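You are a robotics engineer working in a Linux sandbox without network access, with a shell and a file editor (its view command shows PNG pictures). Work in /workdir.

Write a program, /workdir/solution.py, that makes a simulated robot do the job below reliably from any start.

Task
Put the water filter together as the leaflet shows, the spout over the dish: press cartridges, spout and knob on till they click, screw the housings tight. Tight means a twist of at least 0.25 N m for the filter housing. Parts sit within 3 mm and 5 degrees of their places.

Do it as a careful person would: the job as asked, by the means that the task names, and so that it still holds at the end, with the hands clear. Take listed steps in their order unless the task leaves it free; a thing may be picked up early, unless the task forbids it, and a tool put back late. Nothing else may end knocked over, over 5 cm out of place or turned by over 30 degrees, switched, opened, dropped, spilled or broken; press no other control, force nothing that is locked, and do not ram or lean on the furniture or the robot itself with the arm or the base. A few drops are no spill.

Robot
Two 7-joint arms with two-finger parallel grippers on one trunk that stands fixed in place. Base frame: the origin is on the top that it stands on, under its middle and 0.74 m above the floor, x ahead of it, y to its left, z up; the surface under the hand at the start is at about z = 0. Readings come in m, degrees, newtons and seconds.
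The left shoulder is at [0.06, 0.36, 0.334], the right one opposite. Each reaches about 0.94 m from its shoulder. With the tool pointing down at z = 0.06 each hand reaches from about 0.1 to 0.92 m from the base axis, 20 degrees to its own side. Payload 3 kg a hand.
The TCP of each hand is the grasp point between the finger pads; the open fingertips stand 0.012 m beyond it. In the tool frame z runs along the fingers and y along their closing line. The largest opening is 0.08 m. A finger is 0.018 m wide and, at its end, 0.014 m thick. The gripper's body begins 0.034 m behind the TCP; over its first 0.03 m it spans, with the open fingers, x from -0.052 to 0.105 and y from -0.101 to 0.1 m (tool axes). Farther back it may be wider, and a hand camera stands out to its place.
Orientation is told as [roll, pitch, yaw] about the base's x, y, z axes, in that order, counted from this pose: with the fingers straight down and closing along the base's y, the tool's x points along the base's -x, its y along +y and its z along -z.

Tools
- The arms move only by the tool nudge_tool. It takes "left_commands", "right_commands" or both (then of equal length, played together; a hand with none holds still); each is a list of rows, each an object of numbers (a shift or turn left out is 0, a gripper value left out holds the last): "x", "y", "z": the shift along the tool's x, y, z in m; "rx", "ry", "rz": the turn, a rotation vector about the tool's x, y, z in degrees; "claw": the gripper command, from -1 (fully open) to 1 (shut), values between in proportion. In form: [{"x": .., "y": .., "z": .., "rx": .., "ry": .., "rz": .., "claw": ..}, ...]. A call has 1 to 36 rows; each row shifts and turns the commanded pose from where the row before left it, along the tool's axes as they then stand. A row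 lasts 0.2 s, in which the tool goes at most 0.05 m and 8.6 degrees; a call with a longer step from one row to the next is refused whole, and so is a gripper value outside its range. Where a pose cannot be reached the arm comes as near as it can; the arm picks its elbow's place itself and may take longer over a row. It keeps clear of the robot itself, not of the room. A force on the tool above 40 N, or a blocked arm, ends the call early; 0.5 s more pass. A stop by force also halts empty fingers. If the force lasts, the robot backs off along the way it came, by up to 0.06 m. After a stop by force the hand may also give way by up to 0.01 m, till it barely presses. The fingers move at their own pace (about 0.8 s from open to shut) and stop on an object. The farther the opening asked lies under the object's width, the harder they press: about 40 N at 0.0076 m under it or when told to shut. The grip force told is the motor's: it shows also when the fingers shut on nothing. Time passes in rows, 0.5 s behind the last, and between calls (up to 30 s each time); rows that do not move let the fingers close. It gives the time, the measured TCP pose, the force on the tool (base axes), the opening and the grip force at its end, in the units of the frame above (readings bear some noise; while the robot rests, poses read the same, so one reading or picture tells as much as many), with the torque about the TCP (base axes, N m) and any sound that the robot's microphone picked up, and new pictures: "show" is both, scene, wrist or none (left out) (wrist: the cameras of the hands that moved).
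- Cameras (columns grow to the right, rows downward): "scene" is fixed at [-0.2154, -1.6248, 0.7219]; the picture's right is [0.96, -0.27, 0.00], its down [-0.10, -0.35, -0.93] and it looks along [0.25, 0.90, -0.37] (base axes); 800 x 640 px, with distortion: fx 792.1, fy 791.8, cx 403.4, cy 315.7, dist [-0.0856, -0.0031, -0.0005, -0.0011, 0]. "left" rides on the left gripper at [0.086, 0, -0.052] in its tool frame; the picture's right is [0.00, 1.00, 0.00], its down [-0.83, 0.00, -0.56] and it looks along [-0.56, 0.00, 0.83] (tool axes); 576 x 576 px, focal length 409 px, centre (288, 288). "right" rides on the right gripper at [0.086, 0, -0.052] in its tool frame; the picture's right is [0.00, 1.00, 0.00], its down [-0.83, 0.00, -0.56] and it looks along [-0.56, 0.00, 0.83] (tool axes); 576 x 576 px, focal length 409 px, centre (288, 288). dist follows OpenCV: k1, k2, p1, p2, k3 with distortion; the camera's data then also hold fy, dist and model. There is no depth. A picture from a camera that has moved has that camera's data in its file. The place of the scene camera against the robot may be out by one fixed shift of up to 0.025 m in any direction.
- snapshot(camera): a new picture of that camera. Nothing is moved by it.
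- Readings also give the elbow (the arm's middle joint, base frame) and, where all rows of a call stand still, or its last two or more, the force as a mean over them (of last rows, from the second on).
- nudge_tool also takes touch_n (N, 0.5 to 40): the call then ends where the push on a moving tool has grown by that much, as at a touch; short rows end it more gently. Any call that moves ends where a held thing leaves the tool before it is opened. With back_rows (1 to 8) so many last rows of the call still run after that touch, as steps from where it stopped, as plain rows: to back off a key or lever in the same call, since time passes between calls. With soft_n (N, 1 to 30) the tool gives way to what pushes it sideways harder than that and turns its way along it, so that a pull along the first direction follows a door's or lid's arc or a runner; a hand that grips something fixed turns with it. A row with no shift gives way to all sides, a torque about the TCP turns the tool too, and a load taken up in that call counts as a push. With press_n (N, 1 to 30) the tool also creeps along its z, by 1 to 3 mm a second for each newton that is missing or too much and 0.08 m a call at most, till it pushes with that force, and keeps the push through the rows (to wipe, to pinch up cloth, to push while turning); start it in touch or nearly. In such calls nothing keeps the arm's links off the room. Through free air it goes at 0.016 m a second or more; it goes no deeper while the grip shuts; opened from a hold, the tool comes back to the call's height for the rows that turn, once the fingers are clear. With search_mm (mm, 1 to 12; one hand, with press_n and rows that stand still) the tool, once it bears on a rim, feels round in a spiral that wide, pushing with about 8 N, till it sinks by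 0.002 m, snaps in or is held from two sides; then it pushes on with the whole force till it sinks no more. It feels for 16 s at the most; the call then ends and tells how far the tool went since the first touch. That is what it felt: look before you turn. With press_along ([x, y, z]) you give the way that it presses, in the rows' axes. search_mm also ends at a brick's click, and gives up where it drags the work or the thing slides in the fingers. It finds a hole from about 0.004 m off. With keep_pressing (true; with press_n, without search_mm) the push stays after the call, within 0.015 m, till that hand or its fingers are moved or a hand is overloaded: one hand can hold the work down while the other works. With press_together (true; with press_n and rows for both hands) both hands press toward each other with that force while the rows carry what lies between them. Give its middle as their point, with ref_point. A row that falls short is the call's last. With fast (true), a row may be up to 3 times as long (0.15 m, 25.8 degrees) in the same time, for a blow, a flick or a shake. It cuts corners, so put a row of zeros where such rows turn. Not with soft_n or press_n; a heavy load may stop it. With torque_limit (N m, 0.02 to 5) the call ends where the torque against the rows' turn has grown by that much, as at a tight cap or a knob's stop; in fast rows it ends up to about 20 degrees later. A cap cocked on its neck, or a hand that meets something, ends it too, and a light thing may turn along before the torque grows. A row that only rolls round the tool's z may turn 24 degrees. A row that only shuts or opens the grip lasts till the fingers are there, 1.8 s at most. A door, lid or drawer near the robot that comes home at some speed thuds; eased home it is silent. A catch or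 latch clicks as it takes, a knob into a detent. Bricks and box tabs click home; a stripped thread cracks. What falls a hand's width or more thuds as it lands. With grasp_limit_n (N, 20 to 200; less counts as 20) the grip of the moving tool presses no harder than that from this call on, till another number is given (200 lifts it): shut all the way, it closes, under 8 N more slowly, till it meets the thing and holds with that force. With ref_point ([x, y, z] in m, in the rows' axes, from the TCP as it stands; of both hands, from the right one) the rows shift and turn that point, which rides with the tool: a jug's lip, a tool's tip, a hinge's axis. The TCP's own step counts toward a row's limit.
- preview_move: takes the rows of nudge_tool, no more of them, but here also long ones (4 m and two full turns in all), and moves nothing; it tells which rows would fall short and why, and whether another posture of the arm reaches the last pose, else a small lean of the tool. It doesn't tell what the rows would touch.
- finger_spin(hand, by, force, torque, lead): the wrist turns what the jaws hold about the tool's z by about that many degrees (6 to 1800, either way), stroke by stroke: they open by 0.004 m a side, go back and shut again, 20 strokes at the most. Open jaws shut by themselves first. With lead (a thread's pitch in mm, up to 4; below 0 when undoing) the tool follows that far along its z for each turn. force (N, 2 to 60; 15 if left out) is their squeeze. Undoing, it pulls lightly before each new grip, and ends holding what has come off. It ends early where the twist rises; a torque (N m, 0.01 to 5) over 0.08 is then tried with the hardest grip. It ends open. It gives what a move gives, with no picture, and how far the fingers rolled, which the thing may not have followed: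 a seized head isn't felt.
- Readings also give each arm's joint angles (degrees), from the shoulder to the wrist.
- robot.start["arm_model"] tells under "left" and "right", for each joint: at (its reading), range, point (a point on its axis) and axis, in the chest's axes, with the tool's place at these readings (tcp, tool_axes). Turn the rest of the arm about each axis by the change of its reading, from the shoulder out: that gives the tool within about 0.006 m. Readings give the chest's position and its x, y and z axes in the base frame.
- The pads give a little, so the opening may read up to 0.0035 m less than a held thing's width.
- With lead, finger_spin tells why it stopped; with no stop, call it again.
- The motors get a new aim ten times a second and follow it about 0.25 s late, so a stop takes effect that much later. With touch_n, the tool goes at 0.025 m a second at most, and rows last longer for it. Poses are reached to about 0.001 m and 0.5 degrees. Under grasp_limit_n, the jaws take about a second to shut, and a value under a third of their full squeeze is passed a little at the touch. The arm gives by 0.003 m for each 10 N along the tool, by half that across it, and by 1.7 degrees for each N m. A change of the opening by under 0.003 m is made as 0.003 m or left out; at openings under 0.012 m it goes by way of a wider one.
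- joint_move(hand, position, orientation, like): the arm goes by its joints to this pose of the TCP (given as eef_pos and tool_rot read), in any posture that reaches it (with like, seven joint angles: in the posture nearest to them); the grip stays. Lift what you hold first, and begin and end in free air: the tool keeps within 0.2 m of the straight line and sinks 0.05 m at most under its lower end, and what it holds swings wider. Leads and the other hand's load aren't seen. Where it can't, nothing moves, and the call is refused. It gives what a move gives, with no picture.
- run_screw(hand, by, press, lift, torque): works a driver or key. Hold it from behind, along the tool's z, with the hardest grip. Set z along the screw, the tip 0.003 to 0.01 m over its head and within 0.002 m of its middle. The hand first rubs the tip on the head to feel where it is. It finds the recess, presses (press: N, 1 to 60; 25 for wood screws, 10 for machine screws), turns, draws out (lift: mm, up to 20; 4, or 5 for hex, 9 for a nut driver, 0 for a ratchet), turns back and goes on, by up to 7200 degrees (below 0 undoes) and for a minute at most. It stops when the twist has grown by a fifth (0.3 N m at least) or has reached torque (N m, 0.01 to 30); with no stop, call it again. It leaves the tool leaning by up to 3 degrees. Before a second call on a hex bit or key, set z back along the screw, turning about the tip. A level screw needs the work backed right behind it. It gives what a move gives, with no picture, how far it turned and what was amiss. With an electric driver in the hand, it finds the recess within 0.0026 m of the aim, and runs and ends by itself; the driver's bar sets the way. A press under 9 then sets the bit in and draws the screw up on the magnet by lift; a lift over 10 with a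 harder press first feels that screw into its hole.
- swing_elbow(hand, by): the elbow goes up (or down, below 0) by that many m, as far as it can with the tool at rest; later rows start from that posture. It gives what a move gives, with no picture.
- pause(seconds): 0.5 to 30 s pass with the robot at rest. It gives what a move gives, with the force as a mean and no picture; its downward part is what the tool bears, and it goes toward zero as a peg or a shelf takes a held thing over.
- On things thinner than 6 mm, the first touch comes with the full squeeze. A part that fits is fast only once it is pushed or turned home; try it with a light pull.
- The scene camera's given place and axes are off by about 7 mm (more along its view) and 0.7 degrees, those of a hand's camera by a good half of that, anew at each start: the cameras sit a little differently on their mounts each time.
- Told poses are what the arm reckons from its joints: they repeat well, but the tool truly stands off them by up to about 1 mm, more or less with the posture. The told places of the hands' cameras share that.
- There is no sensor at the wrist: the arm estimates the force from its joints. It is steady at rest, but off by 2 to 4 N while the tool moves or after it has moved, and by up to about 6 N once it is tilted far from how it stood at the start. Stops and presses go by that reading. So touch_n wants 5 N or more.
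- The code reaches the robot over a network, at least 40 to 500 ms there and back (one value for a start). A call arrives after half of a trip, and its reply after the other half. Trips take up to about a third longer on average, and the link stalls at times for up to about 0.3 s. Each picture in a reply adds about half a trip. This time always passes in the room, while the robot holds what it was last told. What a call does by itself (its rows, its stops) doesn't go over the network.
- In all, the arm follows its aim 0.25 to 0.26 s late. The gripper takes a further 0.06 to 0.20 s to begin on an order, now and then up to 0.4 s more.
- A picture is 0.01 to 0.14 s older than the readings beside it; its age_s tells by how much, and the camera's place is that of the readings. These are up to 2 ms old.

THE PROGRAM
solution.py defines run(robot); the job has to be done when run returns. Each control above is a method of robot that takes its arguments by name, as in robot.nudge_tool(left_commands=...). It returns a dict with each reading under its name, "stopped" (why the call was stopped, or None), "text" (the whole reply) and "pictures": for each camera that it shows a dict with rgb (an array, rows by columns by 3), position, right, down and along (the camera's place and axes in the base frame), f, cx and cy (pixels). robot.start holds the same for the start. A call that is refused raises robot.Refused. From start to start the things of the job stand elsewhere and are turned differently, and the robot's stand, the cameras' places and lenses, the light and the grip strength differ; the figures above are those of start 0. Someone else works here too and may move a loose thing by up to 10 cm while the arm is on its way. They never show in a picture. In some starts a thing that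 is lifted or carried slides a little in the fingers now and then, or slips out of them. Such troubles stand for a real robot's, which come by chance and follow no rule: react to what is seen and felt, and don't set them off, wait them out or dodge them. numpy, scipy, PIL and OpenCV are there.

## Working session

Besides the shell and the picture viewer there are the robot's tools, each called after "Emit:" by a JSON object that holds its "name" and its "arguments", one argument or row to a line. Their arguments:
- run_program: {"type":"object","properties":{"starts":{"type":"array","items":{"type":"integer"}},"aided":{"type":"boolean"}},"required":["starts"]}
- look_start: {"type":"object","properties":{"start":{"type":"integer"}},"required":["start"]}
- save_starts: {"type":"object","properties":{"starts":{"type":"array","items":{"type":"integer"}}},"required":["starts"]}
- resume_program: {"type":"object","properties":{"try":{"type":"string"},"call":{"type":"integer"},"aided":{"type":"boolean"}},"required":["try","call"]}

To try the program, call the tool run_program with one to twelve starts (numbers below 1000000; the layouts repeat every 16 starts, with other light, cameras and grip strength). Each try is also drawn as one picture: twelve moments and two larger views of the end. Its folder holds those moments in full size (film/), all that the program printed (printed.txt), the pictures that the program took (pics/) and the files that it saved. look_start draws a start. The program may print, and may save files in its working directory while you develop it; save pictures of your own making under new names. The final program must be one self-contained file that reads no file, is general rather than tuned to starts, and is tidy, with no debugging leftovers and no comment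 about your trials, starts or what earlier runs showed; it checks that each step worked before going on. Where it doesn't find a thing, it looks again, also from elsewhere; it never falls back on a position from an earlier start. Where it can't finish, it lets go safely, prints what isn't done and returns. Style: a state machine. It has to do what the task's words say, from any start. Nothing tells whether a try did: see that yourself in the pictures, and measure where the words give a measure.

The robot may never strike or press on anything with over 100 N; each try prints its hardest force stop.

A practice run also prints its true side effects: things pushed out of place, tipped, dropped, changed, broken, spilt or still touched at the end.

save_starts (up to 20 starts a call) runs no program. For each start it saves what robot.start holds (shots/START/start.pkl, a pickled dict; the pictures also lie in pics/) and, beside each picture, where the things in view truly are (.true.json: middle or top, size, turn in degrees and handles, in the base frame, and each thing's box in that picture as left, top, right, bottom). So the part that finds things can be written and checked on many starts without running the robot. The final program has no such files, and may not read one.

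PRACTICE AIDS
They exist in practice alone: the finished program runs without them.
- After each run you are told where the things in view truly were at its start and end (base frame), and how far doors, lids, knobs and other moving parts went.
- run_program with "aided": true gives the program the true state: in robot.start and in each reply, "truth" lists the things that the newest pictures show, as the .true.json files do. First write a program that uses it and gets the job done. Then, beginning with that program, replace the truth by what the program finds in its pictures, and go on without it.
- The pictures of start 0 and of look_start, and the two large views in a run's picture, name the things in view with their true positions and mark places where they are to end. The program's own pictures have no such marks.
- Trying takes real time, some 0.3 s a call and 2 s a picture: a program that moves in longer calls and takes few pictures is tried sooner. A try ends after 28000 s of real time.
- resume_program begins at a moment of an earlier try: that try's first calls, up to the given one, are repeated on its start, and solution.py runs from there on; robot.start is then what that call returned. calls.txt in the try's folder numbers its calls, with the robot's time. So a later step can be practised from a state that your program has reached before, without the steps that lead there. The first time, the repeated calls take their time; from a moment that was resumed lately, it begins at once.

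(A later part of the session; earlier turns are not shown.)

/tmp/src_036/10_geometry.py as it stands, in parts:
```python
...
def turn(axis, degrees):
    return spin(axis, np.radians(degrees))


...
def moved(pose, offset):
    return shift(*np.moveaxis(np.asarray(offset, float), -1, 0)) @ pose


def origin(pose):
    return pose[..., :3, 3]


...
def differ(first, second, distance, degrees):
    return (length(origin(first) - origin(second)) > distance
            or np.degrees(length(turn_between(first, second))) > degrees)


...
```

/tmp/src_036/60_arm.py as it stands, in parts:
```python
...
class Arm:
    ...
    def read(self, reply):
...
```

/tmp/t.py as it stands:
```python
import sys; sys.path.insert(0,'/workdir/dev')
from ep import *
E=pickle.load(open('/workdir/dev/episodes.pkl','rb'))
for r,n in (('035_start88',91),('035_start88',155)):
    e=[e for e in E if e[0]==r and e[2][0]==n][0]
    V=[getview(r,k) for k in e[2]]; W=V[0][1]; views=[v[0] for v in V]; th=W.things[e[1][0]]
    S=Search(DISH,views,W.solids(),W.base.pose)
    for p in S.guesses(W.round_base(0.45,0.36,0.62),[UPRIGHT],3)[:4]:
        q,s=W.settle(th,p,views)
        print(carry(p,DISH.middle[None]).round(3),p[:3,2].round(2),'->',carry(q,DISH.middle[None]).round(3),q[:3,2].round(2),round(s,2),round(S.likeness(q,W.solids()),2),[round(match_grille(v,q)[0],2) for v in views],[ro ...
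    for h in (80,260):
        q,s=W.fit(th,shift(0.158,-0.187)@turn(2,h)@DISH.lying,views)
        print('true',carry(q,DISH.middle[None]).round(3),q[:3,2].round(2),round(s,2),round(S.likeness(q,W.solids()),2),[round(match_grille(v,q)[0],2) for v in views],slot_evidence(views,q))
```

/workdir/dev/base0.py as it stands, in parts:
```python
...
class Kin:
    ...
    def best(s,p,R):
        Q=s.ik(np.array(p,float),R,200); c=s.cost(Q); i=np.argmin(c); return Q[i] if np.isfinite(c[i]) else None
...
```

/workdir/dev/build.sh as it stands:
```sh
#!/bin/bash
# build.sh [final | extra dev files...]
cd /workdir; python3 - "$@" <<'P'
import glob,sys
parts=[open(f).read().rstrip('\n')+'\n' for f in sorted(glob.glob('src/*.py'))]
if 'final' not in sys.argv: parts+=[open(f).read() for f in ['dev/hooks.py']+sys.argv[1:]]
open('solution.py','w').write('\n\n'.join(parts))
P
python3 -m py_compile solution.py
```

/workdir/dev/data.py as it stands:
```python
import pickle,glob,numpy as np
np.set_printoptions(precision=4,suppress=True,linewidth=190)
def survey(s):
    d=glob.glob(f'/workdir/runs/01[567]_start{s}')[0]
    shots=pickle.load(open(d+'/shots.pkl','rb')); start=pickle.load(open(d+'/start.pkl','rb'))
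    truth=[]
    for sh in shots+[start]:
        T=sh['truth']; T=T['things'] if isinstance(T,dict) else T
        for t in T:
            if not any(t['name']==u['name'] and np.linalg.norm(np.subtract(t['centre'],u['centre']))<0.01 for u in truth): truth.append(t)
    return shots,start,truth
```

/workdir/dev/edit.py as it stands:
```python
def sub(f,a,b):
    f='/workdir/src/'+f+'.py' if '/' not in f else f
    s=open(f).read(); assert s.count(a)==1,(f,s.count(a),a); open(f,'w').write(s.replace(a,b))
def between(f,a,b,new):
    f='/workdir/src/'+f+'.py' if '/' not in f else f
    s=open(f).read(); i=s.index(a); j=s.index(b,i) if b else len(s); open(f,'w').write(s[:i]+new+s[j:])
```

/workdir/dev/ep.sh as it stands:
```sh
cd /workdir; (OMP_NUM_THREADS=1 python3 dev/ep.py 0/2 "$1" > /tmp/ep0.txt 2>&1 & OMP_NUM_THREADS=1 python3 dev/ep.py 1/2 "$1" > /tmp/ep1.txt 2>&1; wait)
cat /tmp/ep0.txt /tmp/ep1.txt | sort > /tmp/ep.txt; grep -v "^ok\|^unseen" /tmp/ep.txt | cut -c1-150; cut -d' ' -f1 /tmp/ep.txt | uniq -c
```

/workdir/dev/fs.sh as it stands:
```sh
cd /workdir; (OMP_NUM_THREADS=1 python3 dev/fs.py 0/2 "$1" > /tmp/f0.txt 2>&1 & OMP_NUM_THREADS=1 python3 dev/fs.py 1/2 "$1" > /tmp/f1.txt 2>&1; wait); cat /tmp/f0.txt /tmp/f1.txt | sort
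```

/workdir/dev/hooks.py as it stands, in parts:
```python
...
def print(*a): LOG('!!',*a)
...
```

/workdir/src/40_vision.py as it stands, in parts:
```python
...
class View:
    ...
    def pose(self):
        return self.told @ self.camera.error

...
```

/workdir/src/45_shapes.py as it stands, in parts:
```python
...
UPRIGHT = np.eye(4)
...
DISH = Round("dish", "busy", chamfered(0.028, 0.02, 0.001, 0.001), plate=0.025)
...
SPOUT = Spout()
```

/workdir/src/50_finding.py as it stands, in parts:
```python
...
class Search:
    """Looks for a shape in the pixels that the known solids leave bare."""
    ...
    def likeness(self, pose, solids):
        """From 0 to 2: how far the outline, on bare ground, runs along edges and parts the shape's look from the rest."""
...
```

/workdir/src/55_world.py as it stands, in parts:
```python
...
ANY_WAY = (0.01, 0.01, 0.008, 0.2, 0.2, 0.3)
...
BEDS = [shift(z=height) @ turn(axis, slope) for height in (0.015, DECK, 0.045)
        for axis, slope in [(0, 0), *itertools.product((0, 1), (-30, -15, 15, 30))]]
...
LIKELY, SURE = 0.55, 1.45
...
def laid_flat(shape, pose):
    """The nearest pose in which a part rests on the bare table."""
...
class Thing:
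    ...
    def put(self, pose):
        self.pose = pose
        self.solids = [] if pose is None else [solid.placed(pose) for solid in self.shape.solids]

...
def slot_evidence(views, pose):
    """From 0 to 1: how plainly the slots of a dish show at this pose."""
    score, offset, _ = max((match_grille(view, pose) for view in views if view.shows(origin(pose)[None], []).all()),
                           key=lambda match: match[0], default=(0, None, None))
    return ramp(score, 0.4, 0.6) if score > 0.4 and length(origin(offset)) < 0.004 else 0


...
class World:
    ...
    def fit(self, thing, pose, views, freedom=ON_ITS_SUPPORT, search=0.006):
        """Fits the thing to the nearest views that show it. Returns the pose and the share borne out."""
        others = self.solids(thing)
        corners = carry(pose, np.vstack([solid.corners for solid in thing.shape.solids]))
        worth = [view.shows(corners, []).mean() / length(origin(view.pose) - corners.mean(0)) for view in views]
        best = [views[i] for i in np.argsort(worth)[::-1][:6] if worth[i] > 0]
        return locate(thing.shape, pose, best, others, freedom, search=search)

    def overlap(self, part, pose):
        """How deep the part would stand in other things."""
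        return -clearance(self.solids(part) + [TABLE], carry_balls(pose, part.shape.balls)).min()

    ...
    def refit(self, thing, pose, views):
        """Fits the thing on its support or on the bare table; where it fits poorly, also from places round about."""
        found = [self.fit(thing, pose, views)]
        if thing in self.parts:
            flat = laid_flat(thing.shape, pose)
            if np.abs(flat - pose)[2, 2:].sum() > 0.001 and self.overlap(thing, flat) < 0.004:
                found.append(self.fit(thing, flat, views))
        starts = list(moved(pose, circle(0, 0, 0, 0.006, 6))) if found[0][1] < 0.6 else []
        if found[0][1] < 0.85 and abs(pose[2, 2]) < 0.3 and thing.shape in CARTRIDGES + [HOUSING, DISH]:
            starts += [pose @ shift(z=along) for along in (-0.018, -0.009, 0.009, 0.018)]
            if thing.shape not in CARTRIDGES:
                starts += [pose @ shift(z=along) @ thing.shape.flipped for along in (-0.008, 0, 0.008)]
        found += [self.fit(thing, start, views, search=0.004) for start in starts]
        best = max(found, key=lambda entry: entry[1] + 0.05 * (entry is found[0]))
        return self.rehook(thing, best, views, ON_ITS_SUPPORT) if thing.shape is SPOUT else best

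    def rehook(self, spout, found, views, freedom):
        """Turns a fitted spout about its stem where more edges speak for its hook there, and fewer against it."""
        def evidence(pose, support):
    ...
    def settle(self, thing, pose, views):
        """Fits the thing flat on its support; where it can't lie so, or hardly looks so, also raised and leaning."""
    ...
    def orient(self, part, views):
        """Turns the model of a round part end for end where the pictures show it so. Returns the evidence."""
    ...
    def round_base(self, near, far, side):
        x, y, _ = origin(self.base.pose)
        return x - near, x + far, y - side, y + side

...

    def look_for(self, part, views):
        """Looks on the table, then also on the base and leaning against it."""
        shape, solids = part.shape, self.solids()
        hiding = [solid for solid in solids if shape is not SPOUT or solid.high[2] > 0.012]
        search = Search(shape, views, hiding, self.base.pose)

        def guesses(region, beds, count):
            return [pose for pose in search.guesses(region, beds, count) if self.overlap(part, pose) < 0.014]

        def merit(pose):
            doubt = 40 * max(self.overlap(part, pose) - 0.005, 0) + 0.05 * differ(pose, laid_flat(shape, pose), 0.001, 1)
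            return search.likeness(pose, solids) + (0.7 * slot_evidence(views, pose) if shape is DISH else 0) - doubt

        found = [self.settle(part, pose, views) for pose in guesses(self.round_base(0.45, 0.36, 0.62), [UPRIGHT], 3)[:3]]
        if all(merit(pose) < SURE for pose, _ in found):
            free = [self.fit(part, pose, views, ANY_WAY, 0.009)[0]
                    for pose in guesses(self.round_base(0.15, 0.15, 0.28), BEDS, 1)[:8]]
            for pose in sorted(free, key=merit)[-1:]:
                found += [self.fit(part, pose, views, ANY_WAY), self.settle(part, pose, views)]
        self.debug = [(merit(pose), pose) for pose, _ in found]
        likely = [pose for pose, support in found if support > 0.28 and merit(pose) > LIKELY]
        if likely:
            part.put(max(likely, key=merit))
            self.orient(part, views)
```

```bash
cd /workdir; python3 - <<'P'
import sys; sys.path.insert(0,'dev')
from edit import *
sub('55_world','''        best = max(found, key=lambda entry: entry[1] + 0.05 * (entry is found[0]))
        return self.rehook(''','''        best = max(found, key=lambda entry: entry[1] + 0.05 * (entry is found[0]))
        if thing.shape is DISH and abs(pose[2, 2]) < 0.3:
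            swung = moved(turn(2, np.arange(-20, 21, 10)) @ moved(best[0], -origin(best[0])), origin(best[0]))
            return max((self.fit(thing, start, views) for start in swung), key=lambda entry: entry[1])
        return self.rehook(''')
P
OMP_NUM_THREADS=1 python3 /tmp/t.py;  bash dev/ep.sh "03[0-5].*dish|035_start81"; grep "^ok" /tmp/ep.txt | cut -c1-110
```

```text
[[ 0.158 -0.176  0.028]] [0.34 0.94 0.  ] -> [[ 0.159 -0.186  0.029]] [ 0.16  0.99 -0.  ] 0.64 0.37 [0.93, 0.94, 0.94] [0.0, 0.0, 0.0]
[[ 0.077 -0.641  0.028]] [-0.17  0.98  0.  ] -> [[ 0.083 -0.636  0.024]] [ 0.    0.44 -0.9 ] 0.5 0.41 [0.0, 0.0, 0.0] [0.0, 0.0, 0.0]
[[ 0.161 -0.191  0.01 ]] [0. 0. 1.] -> [[ 0.159 -0.193  0.01 ]] [-0. -0.  1.] 0.17 0.26 [0.23, 0.15, 0.15] [0.0, 0.0, 0.0]
[[ 0.299 -0.629  0.028]] [-0.  1.  0.] -> [[ 0.297 -0.61   0.028]] [-0.2   0.98  0.  ] 0.16 0.04 [0.38, 0.18, 0.24] [0.0, 0.0, 0.0]
true [[ 0.159 -0.187  0.028]] [ 0.16  0.99 -0.  ] 0.64 0.35 [0.94, 0.95, 0.94] 1.0
true [[ 0.159 -0.189  0.028]] [-0.24 -0.97  0.  ] 0.39 0.68 [0.0, 0.0, 0.0] 0
[[ 0.164 -0.176  0.028]] [-0.17  0.98  0.  ] -> [[ 0.151 -0.198  0.028]] [0.07 1.   0.05] 0.72 0.17 [0.23, 0.91, 0.73] [0.0, 0.0, 0.0]
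[[ 0.155 -0.191  0.01 ]] [0. 0. 1.] -> [[ 0.155 -0.194  0.01 ]] [0. 0. 1.] 0.28 0.23 [0.32, 0.4, 0.23] [0.0, 0.0, 0.0]
[[ 0.14  -0.182  0.028]] [-0.17  0.98  0.  ] -> [[ 0.151 -0.198  0.028]] [0.04 1.   0.04] 0.72 0.22 [0.21, 0.9, 0.72] [0.0, 0.0, 0.0]
[[ 0.185 -0.164  0.028]] [-0.64  0.77  0.  ] -> [[ 0.173 -0.172  0.032]] [-0.34  0.94 -0.  ] 0.32 0.11 [0.0, 0.0, 0.68] [0.0, 0.0, 0.0]
true [[ 0.158 -0.187  0.029]] [0.18 0.98 0.  ] 0.8 0.62 [0.2, 0.93, 0.74] 1.0
true [[ 0.156 -0.189  0.028]] [-0.14 -0.99 -0.  ] 0.66 0.91 [0.0, 0.0, 0.0] 0
NONE 035_start88 155 dish m 0.12 0.23 0.17 0.01 -0.09 | 0 [([0.158, -0.187, 0.028], 90)] 17s
      1 NONE
      9 ok
ok 035_start81 103 spout m 0.96 0.48 0.97 0.31 0.50 | 2mm tilt 94 sup 0.56 ov 2 [([0.559, -0.477, 0.01], 94)] 
ok 035_start81 116 knob m 1.62 1.05 | 0mm tilt 0 sup 0.99 ov -0 [([0.267, 0.034, 0.013], 0)] 1s
ok 035_start81 26 seal ring m 1.64 | 1mm tilt 0 sup 0.91 ov -0 [([0.218, 0.018, 0.004], 0)] 0s
ok 035_start81 37 white cartridge m 1.13 1.07 0.69 | 1mm tilt 90 sup 0.90 ov 0 [([0.454, 0.411, 0.017], 90)] 2
ok 035_start81 63 housing m 1.46 0.75 0.57 | 1mm tilt 90 sup 0.83 ov 0 [([0.397, 0.302, 0.028], 90)] 3s
ok 035_start81 86 housing m 1.31 0.21 0.22 | 1mm tilt 0 sup 0.87 ov 0 [([0.61, 0.451, 0.049], 0)] 3s
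ok 035_start82 94 dish m 1.67 1.62 0.95 | 1mm tilt 0 sup 0.83 ov 0 [([0.28, -0.202, 0.01], 0)] 6s
ok 035_start88 161 dish m 1.72 0.10 1.11 | 1mm tilt 0 sup 0.71 ov -0 [([0.203, -0.241, 0.01], 0)] 8s
ok 035_start88 91 dish m 1.07 0.36 0.26 -0.00 0.00 | 1mm tilt 90 sup 0.64 ov -1 [([0.158, -0.187, 0.028], 90)]
```

```bash
cd /workdir; python3 - <<'P'
import sys; sys.path.insert(0,'dev')
from edit import *
between('55_world','    def look_for(self, part, views):',None,'''    def look_for(self, part, views):
        """Looks on the table, then also on the base and leaning against it, till the part is found for sure."""
        shape, solids = part.shape, self.solids()
        hiding = [solid for solid in solids if shape is not SPOUT or solid.high[2] > 0.012]
        search = Search(shape, views, hiding, self.base.pose)

        def guesses(region, beds, count):
            return [pose for pose in search.guesses(region, beds, count) if self.overlap(part, pose) < 0.014]

        def merit(pose):
            leans, depth = differ(pose, laid_flat(shape, pose), 0.001, 1), max(self.overlap(part, pose) - 0.005, 0)
            slots = slot_evidence(views, pose) if shape is DISH else 0
            return search.likeness(pose, solids) + 0.7 * slots - 40 * depth - 0.05 * leans

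        def candidates():
            for pose in guesses(self.round_base(0.45, 0.36, 0.6), [UPRIGHT], 4)[:5]:
                yield self.settle(part, pose, views)
            free = [self.fit(part, pose, views, ANY_WAY, 0.009)[0]
                    for pose in guesses(self.round_base(0.15, 0.15, 0.28), BEDS, 1)[:8]]
            for pose in sorted(free, key=merit)[-1:]:
                yield self.fit(part, pose, views, ANY_WAY)
                yield self.settle(part, pose, views)

        found, best = None, LIKELY
        for pose, support in candidates():
            worth = merit(pose) if support > 0.28 else 0
            if worth > best:
                found, best = pose, worth
            if best > SURE:
                break
        part.put(found)
        if found is not None:
            self.orient(part, views)
''')
# dev copies keep the merits for inspection
s=open('dev/lib.py').read(); print(s)
P
```

```text
import sys,glob,os
sys.path.insert(0,'/workdir/dev')
from data import *
for f in sorted(glob.glob('/workdir/src/*.py')): exec(compile(open(f).read(),f,'exec'))
def tool_of(st,h): return make_pose(st[h+'_eef_pos'],Rotation.from_euler('xyz',st[h+'_tool_rot'],degrees=True).as_matrix())@TOOL_DOWN
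def views_of(shots,cams=None):
    cams=cams or {'left':Camera(),'right':Camera()}; out=[]
    for sh in shots:
        h,p=next(iter(sh['pictures'].items())); v=View(p,cams[h],tool_of(sh['state'],h),sh['state'][h+'_width']); v.hand=h; out.append(v)
    return out,cams
def crop(v,c,half,scale,pts=(),cols=((0,0,255),(0,255,255),(0,255,0),(255,0,255))):
    u=v.project(np.array([c],float))[0]; M=np.array([[-scale,0,(u[0]+half)*scale],[0,-scale,(u[1]+half)*scale]])
    im=cv2.warpAffine(v.rgb[...,::-1].copy(),M,(int(2*half*scale),)*2,flags=cv2.INTER_CUBIC)
    for P,col in zip(pts,cols):
        if len(P):
            for q in v.project(P)@M[:,:2].T+M[:,2]:
                if np.abs(q).max()<1e4: cv2.circle(im,tuple(np.round(q*16).astype(int)),10,col,-1,cv2.LINE_AA,4)
    return im
def tile(ims,cols,out='/workdir/v/a.png'):
    H=max(a.shape[0] for a in ims);W=max(a.shape[1] for a in ims); o=np.zeros((H*((len(ims)+cols-1)//cols),W*cols,3),np.uint8)
    for i,a in enumerate(ims):
        if a.ndim==2: a=cv2.cvtColor(np.clip(a*255,0,255).astype(np.uint8),cv2.COLOR_GRAY2BGR)
        o[i//cols*H:i//cols*H+a.shape[0],i%cols*W:i%cols*W+a.shape[1]]=a
    cv2.imwrite(out,o)
def calibrated(s):
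    import pickle
    cal=pickle.load(open('/workdir/dev/cal.pkl','rb'))
    shots,start,truth=survey(s); views,cams=views_of(shots)
    for h in cams: cams[h].error=cal[s][1][h]; cams[h].calibrated=True
    return views,cal[s][0],truth,start,shots
def wire(v,solids,im=None,col=(0,255,255)):
    im=v.rgb[...,::-1].copy() if im is None else im
    for s in solids:
        if (carry(invert(v.pose),s.corners)[:,2]>0.01).all():
            cv2.polylines(im,[cv2.convexHull(np.round(v.project(s.corners)).astype(np.int32))],True,col,1,cv2.LINE_AA)
    return im
```

```bash
cd /workdir; python3 - <<'P'
import sys; sys.path.insert(0,'dev')
from edit import *
sub('/workdir/dev/lib.py',"exec(compile(open(f).read(),f,'exec'))","exec(compile(open(f).read().replace('        part.put(found)\\n','        self.debug=[(best,found)]; part.put(found)\\n'),f,'exec'))")
P
time bash dev/ep.sh "03[45]"; timeout 400 bash dev/fs.sh "03[34]_start6"; cat /tmp/f0.txt /tmp/f1.txt
```

```text
OFF 035_start88 155 dish m 0.75 | 17mm tilt 41 sup 0.54 ov -2 [([0.158, -0.187, 0.028], 90)] 20s
      1 OFF
     69 ok
033_start62 49s low 1.13 spout 
033_start64 60s low 1.22 spout 
033_start66 71s low 0.99 spout 
033_start68 45s low 1.09 spout 
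033_start69 60s low 0.86 spout spout 4mm 0deg
034_start69 59s low 0.85 spout spout 4mm 0deg
033_start62 49s low 1.13 spout 
033_start66 71s low 0.99 spout 
033_start69 60s low 0.86 spout spout 4mm 0deg
033_start64 60s low 1.22 spout 
033_start68 45s low 1.09 spout 
034_start69 59s low 0.85 spout spout 4mm 0deg
real	2m50.135s
user	4m59.485s
sys	0m1.777s
```

```bash
cd /workdir; bash dev/build.sh; cp -r src keep/src_037b
```

```text
(no output)
```

Emit:
{"name": "run_program", "arguments": {
  "starts": [120,121,122,123,124,125,126,127,128,129,130,131],
  "aided": true
}}

```text
start 120: the program ran to its end; ended at 1870 s after 791 calls; force stops 0; side effects: none; picture: runs/037_start120/film.png
truly, at the start (base frame, m): seal ring middle [0.5, -0.196, 0.004], turned 17.0 degrees; seal ring middle [0.232, -0.12, 0.004], turned 38.0 degrees; seal ring middle [0.204, -0.015, 0.004], turned 6.0 degrees; sediment cartridge middle [0.494, -0.039, 0.017], turned 100.0 degrees; filter housing middle [0.272, 0.125, 0.028], turned 32.0 degrees; carbon cartridge middle [0.484, 0.073, 0.017], turned 11.0 degrees; filter housing middle [0.439, 0.143, 0.028], turned 10.0 degrees; mineral cartridge middle [0.119, 0.143, 0.017], turned 24.0 degrees; filter housing middle [0.409, 0.256, 0.028], turned -81.0 degrees; spout middle [0.392, -0.521, 0.009], turned -150.0 degrees; tap knob middle [0.318, 0.003, 0.013], turned -37.0 degrees; leaflet middle [0.666, -0.103, 0.133], turned -89.0 degrees; spout rest middle [0.324, -0.426, 0.014], turned -114.0 degrees
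truly, at the end (base frame, m): seal ring middle [0.5, -0.196, 0.004], turned 17.0 degrees; seal ring middle [0.232, -0.12, 0.004], turned 38.0 degrees; seal ring middle [0.204, -0.015, 0.004], turned 6.0 degrees; sediment cartridge middle [0.494, -0.039, 0.017], turned 100.0 degrees; filter housing middle [0.272, 0.125, 0.028], turned 32.0 degrees; carbon cartridge middle [0.484, 0.073, 0.017], turned 11.0 degrees; filter housing middle [0.439, 0.143, 0.028], turned 10.0 degrees; mineral cartridge middle [0.119, 0.143, 0.017], turned 24.0 degrees; filter housing middle [0.409, 0.256, 0.028], turned -81.0 degrees; spout middle [0.392, -0.521, 0.009], turned -150.0 degrees; tap knob middle [0.318, 0.003, 0.013], turned -37.0 degrees
ERROR TypeError('_seatfit() takes from 5 to 6 positional arguments but 7 were given')
ERROR TypeError('_seatfit() takes from 5 to 6 positional arguments but 7 were given')
ERROR TypeError('_seatfit() takes from 5 to 6 positional arguments but 7 were given')
ERROR TypeError('_seatfit() takes from 5 to 6 positional arguments but 7 were given')
ERROR TypeError('_seatfit() takes from 5 to 6 positional arguments but 7 were given')
ERROR TypeError('_seatfit() takes from 5 to 6 positional arguments but 7 were given')
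ERROR TypeError('_seatfit() takes from 5 to 6 positional arguments but 7 were given')
ERROR TypeError('_seatfit() takes from 5 to 6 positional arguments but 7 were given')
ERROR TypeError('_seatfit() takes from 5 to 6 positional arguments but 7 were given')
ERROR TypeError('_seatfit() takes from 5 to 6 positional arguments but 7 were given')
ERROR TypeError('_seatfit() takes from 5 to 6 positional arguments but 7 were given')
ERROR TypeError('_seatfit() takes from 5 to 6 positional arguments but 7 were given')
ERROR TypeError('_seatfit() takes from 5 to 6 positional arguments but 7 were given')
ERROR TypeError('_seatfit() takes from 5 to 6 positional arguments but 7 were given')
ERROR TypeError('_seatfit() takes from 5 to 6 positional arguments but 7 were given')
ERROR TypeError('_seatfit() takes from 5 to 6 positional arguments but 7 were given')
ERROR TypeError('_seatfit() takes from 5 to 6 positional arguments but 7 were given')
ERROR TypeError('_seatfit() takes from 5 to 6 positional arguments but 7 were given')
ERROR TypeError('_seatfit() takes from 5 to 6 positional arguments but 7 were given')
ERROR TypeError('_seatfit() takes from 5 to 6 positional arguments but 7 were given')
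ERROR TypeError('_seatfit() takes from 5 to 6 positional arguments but 7 were given')
setbacks 21 open 12

start 121: the program ran to its end; ended at 1480 s after 789 calls; force stops 0; side effects: none; picture: runs/037_start121/film.png
truly, at the start (base frame, m): seal ring middle [0.5, 0.154, 0.004], turned 32.0 degrees; seal ring middle [0.249, 0.15, 0.004], turned 155.0 degrees; seal ring middle [0.498, -0.078, 0.004], turned 168.0 degrees; drip dish middle [0.302, -0.37, 0.01], turned -4.0 degrees; sediment cartridge middle [0.282, 0.008, 0.017], turned -120.0 degrees; filter housing middle [0.361, 0.161, 0.028], turned -171.0 degrees; carbon cartridge middle [0.326, 0.351, 0.017], turned -114.0 degrees; filter housing middle [0.498, 0.305, 0.028], turned 169.0 degrees; mineral cartridge middle [0.167, 0.103, 0.017], turned 147.0 degrees; filter housing middle [0.189, 0.255, 0.028], turned -108.0 degrees; spout middle [0.512, -0.007, 0.014], turned 77.0 degrees; tap knob middle [0.44, -0.448, 0.013], turned 105.0 degrees; leaflet middle [0.669, -0.06, 0.133], turned -90.0 degrees; spout rest middle [0.4, -0.35, 0.014], turned -90.0 degrees
truly, at the end (base frame, m): seal ring middle [0.5, 0.154, 0.004], turned 32.0 degrees; seal ring middle [0.249, 0.15, 0.004], turned 155.0 degrees; seal ring middle [0.498, -0.078, 0.004], turned 168.0 degrees; drip dish middle [0.302, -0.37, 0.01], turned -4.0 degrees; sediment cartridge middle [0.282, 0.008, 0.017], turned -120.0 degrees; filter housing middle [0.361, 0.161, 0.028], turned -171.0 degrees; carbon cartridge middle [0.326, 0.351, 0.017], turned -114.0 degrees; filter housing middle [0.498, 0.305, 0.028], turned 169.0 degrees; mineral cartridge middle [0.167, 0.103, 0.017], turned 147.0 degrees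; filter housing middle [0.189, 0.255, 0.028], turned -108.0 degrees; spout middle [0.512, -0.007, 0.014], turned 77.0 degrees; tap knob middle [0.44, -0.448, 0.013], turned 105.0 degrees
ERROR TypeError('_seatfit() takes from 5 to 6 positional arguments but 7 were given')
ERROR TypeError('_seatfit() takes from 5 to 6 positional arguments but 7 were given')
ERROR TypeError('_seatfit() takes from 5 to 6 positional arguments but 7 were given')
ERROR TypeError('_seatfit() takes from 5 to 6 positional arguments but 7 were given')
ERROR TypeError('_seatfit() takes from 5 to 6 positional arguments but 7 were given')
ERROR TypeError('_seatfit() takes from 5 to 6 positional arguments but 7 were given')
ERROR TypeError('_seatfit() takes from 5 to 6 positional arguments but 7 were given')
ERROR TypeError('_seatfit() takes from 5 to 6 positional arguments but 7 were given')
ERROR TypeError('_seatfit() takes from 5 to 6 positional arguments but 7 were given')
ERROR TypeError('_seatfit() takes from 5 to 6 positional arguments but 7 were given')
ERROR TypeError('_seatfit() takes from 5 to 6 positional arguments but 7 were given')
ERROR TypeError('_seatfit() takes from 5 to 6 positional arguments but 7 were given')
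ERROR TypeError('_seatfit() takes from 5 to 6 positional arguments but 7 were given')
ERROR TypeError('_seatfit() takes from 5 to 6 positional arguments but 7 were given')
ERROR TypeError('_seatfit() takes from 5 to 6 positional arguments but 7 were given')
ERROR TypeError('_seatfit() takes from 5 to 6 positional arguments but 7 were given')
ERROR TypeError('_seatfit() takes from 5 to 6 positional arguments but 7 were given')
ERROR TypeError('_seatfit() takes from 5 to 6 positional arguments but 7 were given')
ERROR TypeError('_seatfit() takes from 5 to 6 positional arguments but 7 were given')
ERROR TypeError('_seatfit() takes from 5 to 6 positional arguments but 7 were given')
ERROR TypeError('_seatfit() takes from 5 to 6 positional arguments but 7 were given')
setbacks 21 open 12

start 122: the program ran to its end; ended at 1639 s after 785 calls; force stops 0; side effects: none; picture: runs/037_start122/film.png
truly, at the start (base frame, m): seal ring middle [0.198, 0.112, 0.004], turned -96.0 degrees; seal ring middle [0.128, -0.118, 0.004], turned -31.0 degrees; seal ring middle [0.202, 0.021, 0.004], turned 180.0 degrees; drip dish middle [0.496, -0.134, 0.01], turned 124.0 degrees; sediment cartridge middle [0.201, 0.349, 0.017], turned -107.0 degrees; filter housing middle [0.256, 0.212, 0.028], turned 7.0 degrees; carbon cartridge middle [0.337, 0.308, 0.017], turned -100.0 degrees; filter housing middle [0.517, 0.233, 0.028], turned 94.0 degrees; mineral cartridge middle [0.303, 0.064, 0.017], turned -55.0 degrees; filter housing middle [0.097, 0.181, 0.028], turned 5.0 degrees; spout middle [0.219, -0.106, 0.009], turned 49.0 degrees; tap knob middle [0.508, 0.025, 0.013], turned 164.0 degrees; leaflet middle [0.669, -0.005, 0.133], turned -91.0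 degrees; spout rest middle [0.4, -0.25, 0.014], turned -90.0 degrees
truly, at the end (base frame, m): seal ring middle [0.198, 0.112, 0.004], turned -96.0 degrees; seal ring middle [0.128, -0.118, 0.004], turned -31.0 degrees; seal ring middle [0.202, 0.021, 0.004], turned 180.0 degrees; drip dish middle [0.496, -0.134, 0.01], turned 124.0 degrees; sediment cartridge middle [0.201, 0.349, 0.017], turned -107.0 degrees; filter housing middle [0.256, 0.212, 0.028], turned 7.0 degrees; carbon cartridge middle [0.337, 0.308, 0.017], turned -100.0 degrees; filter housing middle [0.517, 0.233, 0.028], turned 94.0 degrees; mineral cartridge middle [0.303, 0.064, 0.017], turned -55.0 degrees; filter housing middle [0.097, 0.181, 0.028], turned 5.0 degrees; spout middle [0.219, -0.106, 0.009], turned 49.0 degrees; tap knob middle [0.508, 0.025, 0.013], turned 164.0 degrees
ERROR TypeError('_seatfit() takes from 5 to 6 positional arguments but 7 were given')
ERROR TypeError('_seatfit() takes from 5 to 6 positional arguments but 7 were given')
ERROR TypeError('_seatfit() takes from 5 to 6 positional arguments but 7 were given')
ERROR TypeError('_seatfit() takes from 5 to 6 positional arguments but 7 were given')
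ERROR TypeError('_seatfit() takes from 5 to 6 positional arguments but 7 were given')
ERROR TypeError('_seatfit() takes from 5 to 6 positional arguments but 7 were given')
ERROR TypeError('_seatfit() takes from 5 to 6 positional arguments but 7 were given')
ERROR TypeError('_seatfit() takes from 5 to 6 positional arguments but 7 were given')
ERROR TypeError('_seatfit() takes from 5 to 6 positional arguments but 7 were given')
ERROR TypeError('_seatfit() takes from 5 to 6 positional arguments but 7 were given')
ERROR TypeError('_seatfit() takes from 5 to 6 positional arguments but 7 were given')
ERROR TypeError('_seatfit() takes from 5 to 6 positional arguments but 7 were given')
ERROR TypeError('_seatfit() takes from 5 to 6 positional arguments but 7 were given')
ERROR TypeError('_seatfit() takes from 5 to 6 positional arguments but 7 were given')
ERROR TypeError('_seatfit() takes from 5 to 6 positional arguments but 7 were given')
ERROR TypeError('_seatfit() takes from 5 to 6 positional arguments but 7 were given')
ERROR TypeError('_seatfit() takes from 5 to 6 positional arguments but 7 were given')
ERROR TypeError('_seatfit() takes from 5 to 6 positional arguments but 7 were given')
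ERROR TypeError('_seatfit() takes from 5 to 6 positional arguments but 7 were given')
ERROR TypeError('_seatfit() takes from 5 to 6 positional arguments but 7 were given')
ERROR TypeError('_seatfit() takes from 5 to 6 positional arguments but 7 were given')
setbacks 21 open 12

start 123: the program ran to its end; ended at 1551 s after 785 calls; force stops 0; side effects: none; picture: runs/037_start123/film.png
truly, at the start (base frame, m): seal ring middle [0.248, 0.044, 0.004], turned -7.0 degrees; seal ring middle [0.182, -0.059, 0.004], turned -52.0 degrees; seal ring middle [0.306, -0.1, 0.004], turned 95.0 degrees; drip dish middle [0.306, -0.302, 0.01], turned -94.0 degrees; sediment cartridge middle [0.327, -0.006, 0.017], turned -86.0 degrees; filter housing middle [0.308, 0.165, 0.028], turned -172.0 degrees; carbon cartridge middle [0.512, 0.242, 0.017], turned -63.0 degrees; filter housing middle [0.329, 0.31, 0.028], turned -142.0 degrees; mineral cartridge middle [0.331, 0.079, 0.043], turned 179.0 degrees; spout middle [0.18, -0.17, 0.009], turned -154.0 degrees; tap knob middle [0.524, -0.107, 0.013], turned 123.0 degrees; leaflet middle [0.663, -0.108, 0.133], turned -88.0 degrees; spout rest middle [0.4, -0.35, 0.014], turned -90.0 degrees
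truly, at the end (base frame, m): seal ring middle [0.248, 0.044, 0.004], turned -7.0 degrees; seal ring middle [0.182, -0.059, 0.004], turned -52.0 degrees; seal ring middle [0.306, -0.1, 0.004], turned 95.0 degrees; drip dish middle [0.306, -0.302, 0.01], turned -94.0 degrees; sediment cartridge middle [0.327, -0.006, 0.017], turned -86.0 degrees; filter housing middle [0.308, 0.165, 0.028], turned -172.0 degrees; carbon cartridge middle [0.512, 0.242, 0.017], turned -63.0 degrees; filter housing middle [0.329, 0.31, 0.028], turned -142.0 degrees; mineral cartridge middle [0.331, 0.079, 0.043], turned 179.0 degrees; filter housing middle [0.155, 0.129, 0.028], turned -106.0 degrees; spout middle [0.18, -0.17, 0.009], turned -154.0 degrees; tap knob middle [0.524, -0.107, 0.013], turned 123.0 degrees
ERROR TypeError('_seatfit() takes from 5 to 6 positional arguments but 7 were given')
ERROR TypeError('_seatfit() takes from 5 to 6 positional arguments but 7 were given')
ERROR TypeError('_seatfit() takes from 5 to 6 positional arguments but 7 were given')
ERROR TypeError('_seatfit() takes from 5 to 6 positional arguments but 7 were given')
ERROR TypeError('_seatfit() takes from 5 to 6 positional arguments but 7 were given')
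ERROR TypeError('_seatfit() takes from 5 to 6 positional arguments but 7 were given')
ERROR TypeError('_seatfit() takes from 5 to 6 positional arguments but 7 were given')
ERROR TypeError('_seatfit() takes from 5 to 6 positional arguments but 7 were given')
ERROR TypeError('_seatfit() takes from 5 to 6 positional arguments but 7 were given')
ERROR TypeError('_seatfit() takes from 5 to 6 positional arguments but 7 were given')
ERROR TypeError('_seatfit() takes from 5 to 6 positional arguments but 7 were given')
ERROR TypeError('_seatfit() takes from 5 to 6 positional arguments but 7 were given')
ERROR TypeError('_seatfit() takes from 5 to 6 positional arguments but 7 were given')
ERROR TypeError('_seatfit() takes from 5 to 6 positional arguments but 7 were given')
ERROR TypeError('_seatfit() takes from 5 to 6 positional arguments but 7 were given')
ERROR TypeError('_seatfit() takes from 5 to 6 positional arguments but 7 were given')
ERROR TypeError('_seatfit() takes from 5 to 6 positional arguments but 7 were given')
ERROR TypeError('_seatfit() takes from 5 to 6 positional arguments but 7 were given')
ERROR TypeError('_seatfit() takes from 5 to 6 positional arguments but 7 were given')
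ERROR TypeError('_seatfit() takes from 5 to 6 positional arguments but 7 were given')
ERROR TypeError('_seatfit() takes from 5 to 6 positional arguments but 7 were given')
setbacks 21 open 12

start 124: the program ran to its end; ended at 1722 s after 789 calls; force stops 0; side effects: none; picture: runs/037_start124/film.png
truly, at the start (base frame, m): seal ring middle [0.293, -0.167, 0.004], turned 147.0 degrees; seal ring middle [0.515, -0.125, 0.004], turned -162.0 degrees; seal ring middle [0.513, -0.265, 0.004], turned 6.0 degrees; drip dish middle [0.195, -0.278, 0.01], turned -122.0 degrees; sediment cartridge middle [0.228, 0.224, 0.017], turned -21.0 degrees; filter housing middle [0.587, 0.253, 0.028], turned -45.0 degrees; carbon cartridge middle [0.195, -0.033, 0.017], turned 178.0 degrees; filter housing middle [0.205, 0.297, 0.028], turned -91.0 degrees; mineral cartridge middle [0.291, 0.079, 0.017], turned 68.0 degrees; filter housing middle [0.405, 0.241, 0.028], turned -147.0 degrees; spout middle [0.49, -0.133, 0.075], turned 162.0 degrees; tap knob middle [0.188, -0.101, 0.013], turned 96.0 degrees; leaflet middle [0.669, -0.06, 0.133], turned -90.0 degrees; spout rest middle [0.4, -0.35, 0.014], turned -90.0 degrees
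truly, at the end (base frame, m): seal ring middle [0.293, -0.167, 0.004], turned 147.0 degrees; seal ring middle [0.515, -0.125, 0.004], turned -162.0 degrees; seal ring middle [0.513, -0.265, 0.004], turned 6.0 degrees; drip dish middle [0.195, -0.278, 0.01], turned -122.0 degrees; sediment cartridge middle [0.228, 0.224, 0.017], turned -21.0 degrees; filter housing middle [0.587, 0.253, 0.028], turned -45.0 degrees; carbon cartridge middle [0.195, -0.033, 0.017], turned 178.0 degrees; filter housing middle [0.205, 0.297, 0.028], turned -91.0 degrees; mineral cartridge middle [0.291, 0.079, 0.017], turned 68.0 degrees; filter housing middle [0.405, 0.241, 0.028], turned -147.0 degrees; spout middle [0.49, -0.133, 0.075], turned 162.0 degrees; tap knob middle [0.188, -0.101, 0.013], turned 96.0 degrees
ERROR TypeError('_seatfit() takes from 5 to 6 positional arguments but 7 were given')
ERROR TypeError('_seatfit() takes from 5 to 6 positional arguments but 7 were given')
ERROR TypeError('_seatfit() takes from 5 to 6 positional arguments but 7 were given')
ERROR TypeError('_seatfit() takes from 5 to 6 positional arguments but 7 were given')
ERROR TypeError('_seatfit() takes from 5 to 6 positional arguments but 7 were given')
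ERROR TypeError('_seatfit() takes from 5 to 6 positional arguments but 7 were given')
ERROR TypeError('_seatfit() takes from 5 to 6 positional arguments but 7 were given')
ERROR TypeError('_seatfit() takes from 5 to 6 positional arguments but 7 were given')
ERROR TypeError('_seatfit() takes from 5 to 6 positional arguments but 7 were given')
ERROR TypeError('_seatfit() takes from 5 to 6 positional arguments but 7 were given')
ERROR TypeError('_seatfit() takes from 5 to 6 positional arguments but 7 were given')
ERROR TypeError('_seatfit() takes from 5 to 6 positional arguments but 7 were given')
ERROR TypeError('_seatfit() takes from 5 to 6 positional arguments but 7 were given')
ERROR TypeError('_seatfit() takes from 5 to 6 positional arguments but 7 were given')
ERROR TypeError('_seatfit() takes from 5 to 6 positional arguments but 7 were given')
ERROR TypeError('_seatfit() takes from 5 to 6 positional arguments but 7 were given')
ERROR TypeError('_seatfit() takes from 5 to 6 positional arguments but 7 were given')
ERROR TypeError('_seatfit() takes from 5 to 6 positional arguments but 7 were given')
ERROR TypeError('_seatfit() takes from 5 to 6 positional arguments but 7 were given')
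ERROR TypeError('_seatfit() takes from 5 to 6 positional arguments but 7 were given')
ERROR TypeError('_seatfit() takes from 5 to 6 positional arguments but 7 were given')
setbacks 21 open 12

start 125: the program ran to its end; ended at 1650 s after 784 calls; force stops 0; side effects: none; picture: runs/037_start125/film.png
truly, at the start (base frame, m): seal ring middle [0.507, 0.211, 0.004], turned -77.0 degrees; seal ring middle [0.297, 0.099, 0.004], turned 76.0 degrees; drip dish middle [0.2, -0.228, 0.01], turned -48.0 degrees; sediment cartridge middle [0.555, 0.42, 0.017], turned 142.0 degrees; filter housing middle [0.432, 0.523, 0.028], turned 95.0 degrees; carbon cartridge middle [0.387, 0.407, 0.017], turned -136.0 degrees; filter housing middle [0.268, 0.349, 0.028], turned 136.0 degrees; mineral cartridge middle [0.2, 0.471, 0.017], turned -137.0 degrees; filter housing middle [0.289, 0.215, 0.028], turned 82.0 degrees; spout middle [0.479, -0.229, 0.015], turned -124.0 degrees; tap knob middle [0.546, -0.135, 0.013], turned -99.0 degrees; leaflet middle [0.669, 0.14, 0.133], turned -90.0 degrees; spout rest middle [0.47, -0.179, 0.014], turned -90.0 degrees
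truly, at the end (base frame, m): seal ring middle [0.507, 0.211, 0.004], turned -77.0 degrees; seal ring middle [0.153, 0.144, 0.004], turned -96.0 degrees; seal ring middle [0.297, 0.099, 0.004], turned 76.0 degrees; drip dish middle [0.2, -0.228, 0.01], turned -48.0 degrees; sediment cartridge middle [0.555, 0.42, 0.017], turned 142.0 degrees; filter housing middle [0.432, 0.523, 0.028], turned 95.0 degrees; carbon cartridge middle [0.387, 0.407, 0.017], turned -136.0 degrees; filter housing middle [0.268, 0.349, 0.028], turned 136.0 degrees; mineral cartridge middle [0.2, 0.471, 0.017], turned -137.0 degrees; filter housing middle [0.289, 0.215, 0.028], turned 82.0 degrees; spout middle [0.479, -0.229, 0.015], turned -124.0 degrees; tap knob middle [0.546, -0.135, 0.013], turned -99.0 degrees
ERROR TypeError('_seatfit() takes from 5 to 6 positional arguments but 7 were given')
ERROR TypeError('_seatfit() takes from 5 to 6 positional arguments but 7 were given')
ERROR TypeError('_seatfit() takes from 5 to 6 positional arguments but 7 were given')
ERROR TypeError('_seatfit() takes from 5 to 6 positional arguments but 7 were given')
ERROR TypeError('_seatfit() takes from 5 to 6 positional arguments but 7 were given')
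ERROR TypeError('_seatfit() takes from 5 to 6 positional arguments but 7 were given')
ERROR TypeError('_seatfit() takes from 5 to 6 positional arguments but 7 were given')
ERROR TypeError('_seatfit() takes from 5 to 6 positional arguments but 7 were given')
ERROR TypeError('_seatfit() takes from 5 to 6 positional arguments but 7 were given')
ERROR TypeError('_seatfit() takes from 5 to 6 positional arguments but 7 were given')
ERROR TypeError('_seatfit() takes from 5 to 6 positional arguments but 7 were given')
ERROR TypeError('_seatfit() takes from 5 to 6 positional arguments but 7 were given')
ERROR TypeError('_seatfit() takes from 5 to 6 positional arguments but 7 were given')
ERROR TypeError('_seatfit() takes from 5 to 6 positional arguments but 7 were given')
ERROR TypeError('_seatfit() takes from 5 to 6 positional arguments but 7 were given')
ERROR TypeError('_seatfit() takes from 5 to 6 positional arguments but 7 were given')
ERROR TypeError('_seatfit() takes from 5 to 6 positional arguments but 7 were given')
ERROR TypeError('_seatfit() takes from 5 to 6 positional arguments but 7 were given')
ERROR TypeError('_seatfit() takes from 5 to 6 positional arguments but 7 were given')
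ERROR TypeError('_seatfit() takes from 5 to 6 positional arguments but 7 were given')
ERROR TypeError('_seatfit() takes from 5 to 6 positional arguments but 7 were given')
setbacks 21 open 12

start 126: the program ran to its end; ended at 1615 s after 790 calls; force stops 0; side effects: none; picture: runs/037_start126/film.png
truly, at the start (base frame, m): seal ring middle [0.187, 0.276, 0.004], turned 7.0 degrees; seal ring middle [0.21, -0.338, 0.004], turned -98.0 degrees; seal ring middle [0.315, 0.009, 0.004], turned -175.0 degrees; drip dish middle [0.421, -0.495, 0.01], turned -106.0 degrees; sediment cartridge middle [0.382, 0.325, 0.017], turned 67.0 degrees; filter housing middle [0.185, -0.068, 0.028], turned 7.0 degrees; carbon cartridge middle [0.173, 0.039, 0.017], turned -134.0 degrees; filter housing middle [0.303, 0.196, 0.028], turned -27.0 degrees; mineral cartridge middle [0.324, 0.101, 0.017], turned 64.0 degrees; filter housing middle [0.52, 0.139, 0.028], turned 160.0 degrees; spout middle [0.179, -0.192, 0.009], turned 69.0 degrees; tap knob middle [0.274, -0.072, 0.013], turned 140.0 degrees; leaflet middle [0.586, -0.154, 0.133], turned -97.0 degrees; spout rest middle [0.4, -0.35, 0.014], turned -90.0 degrees
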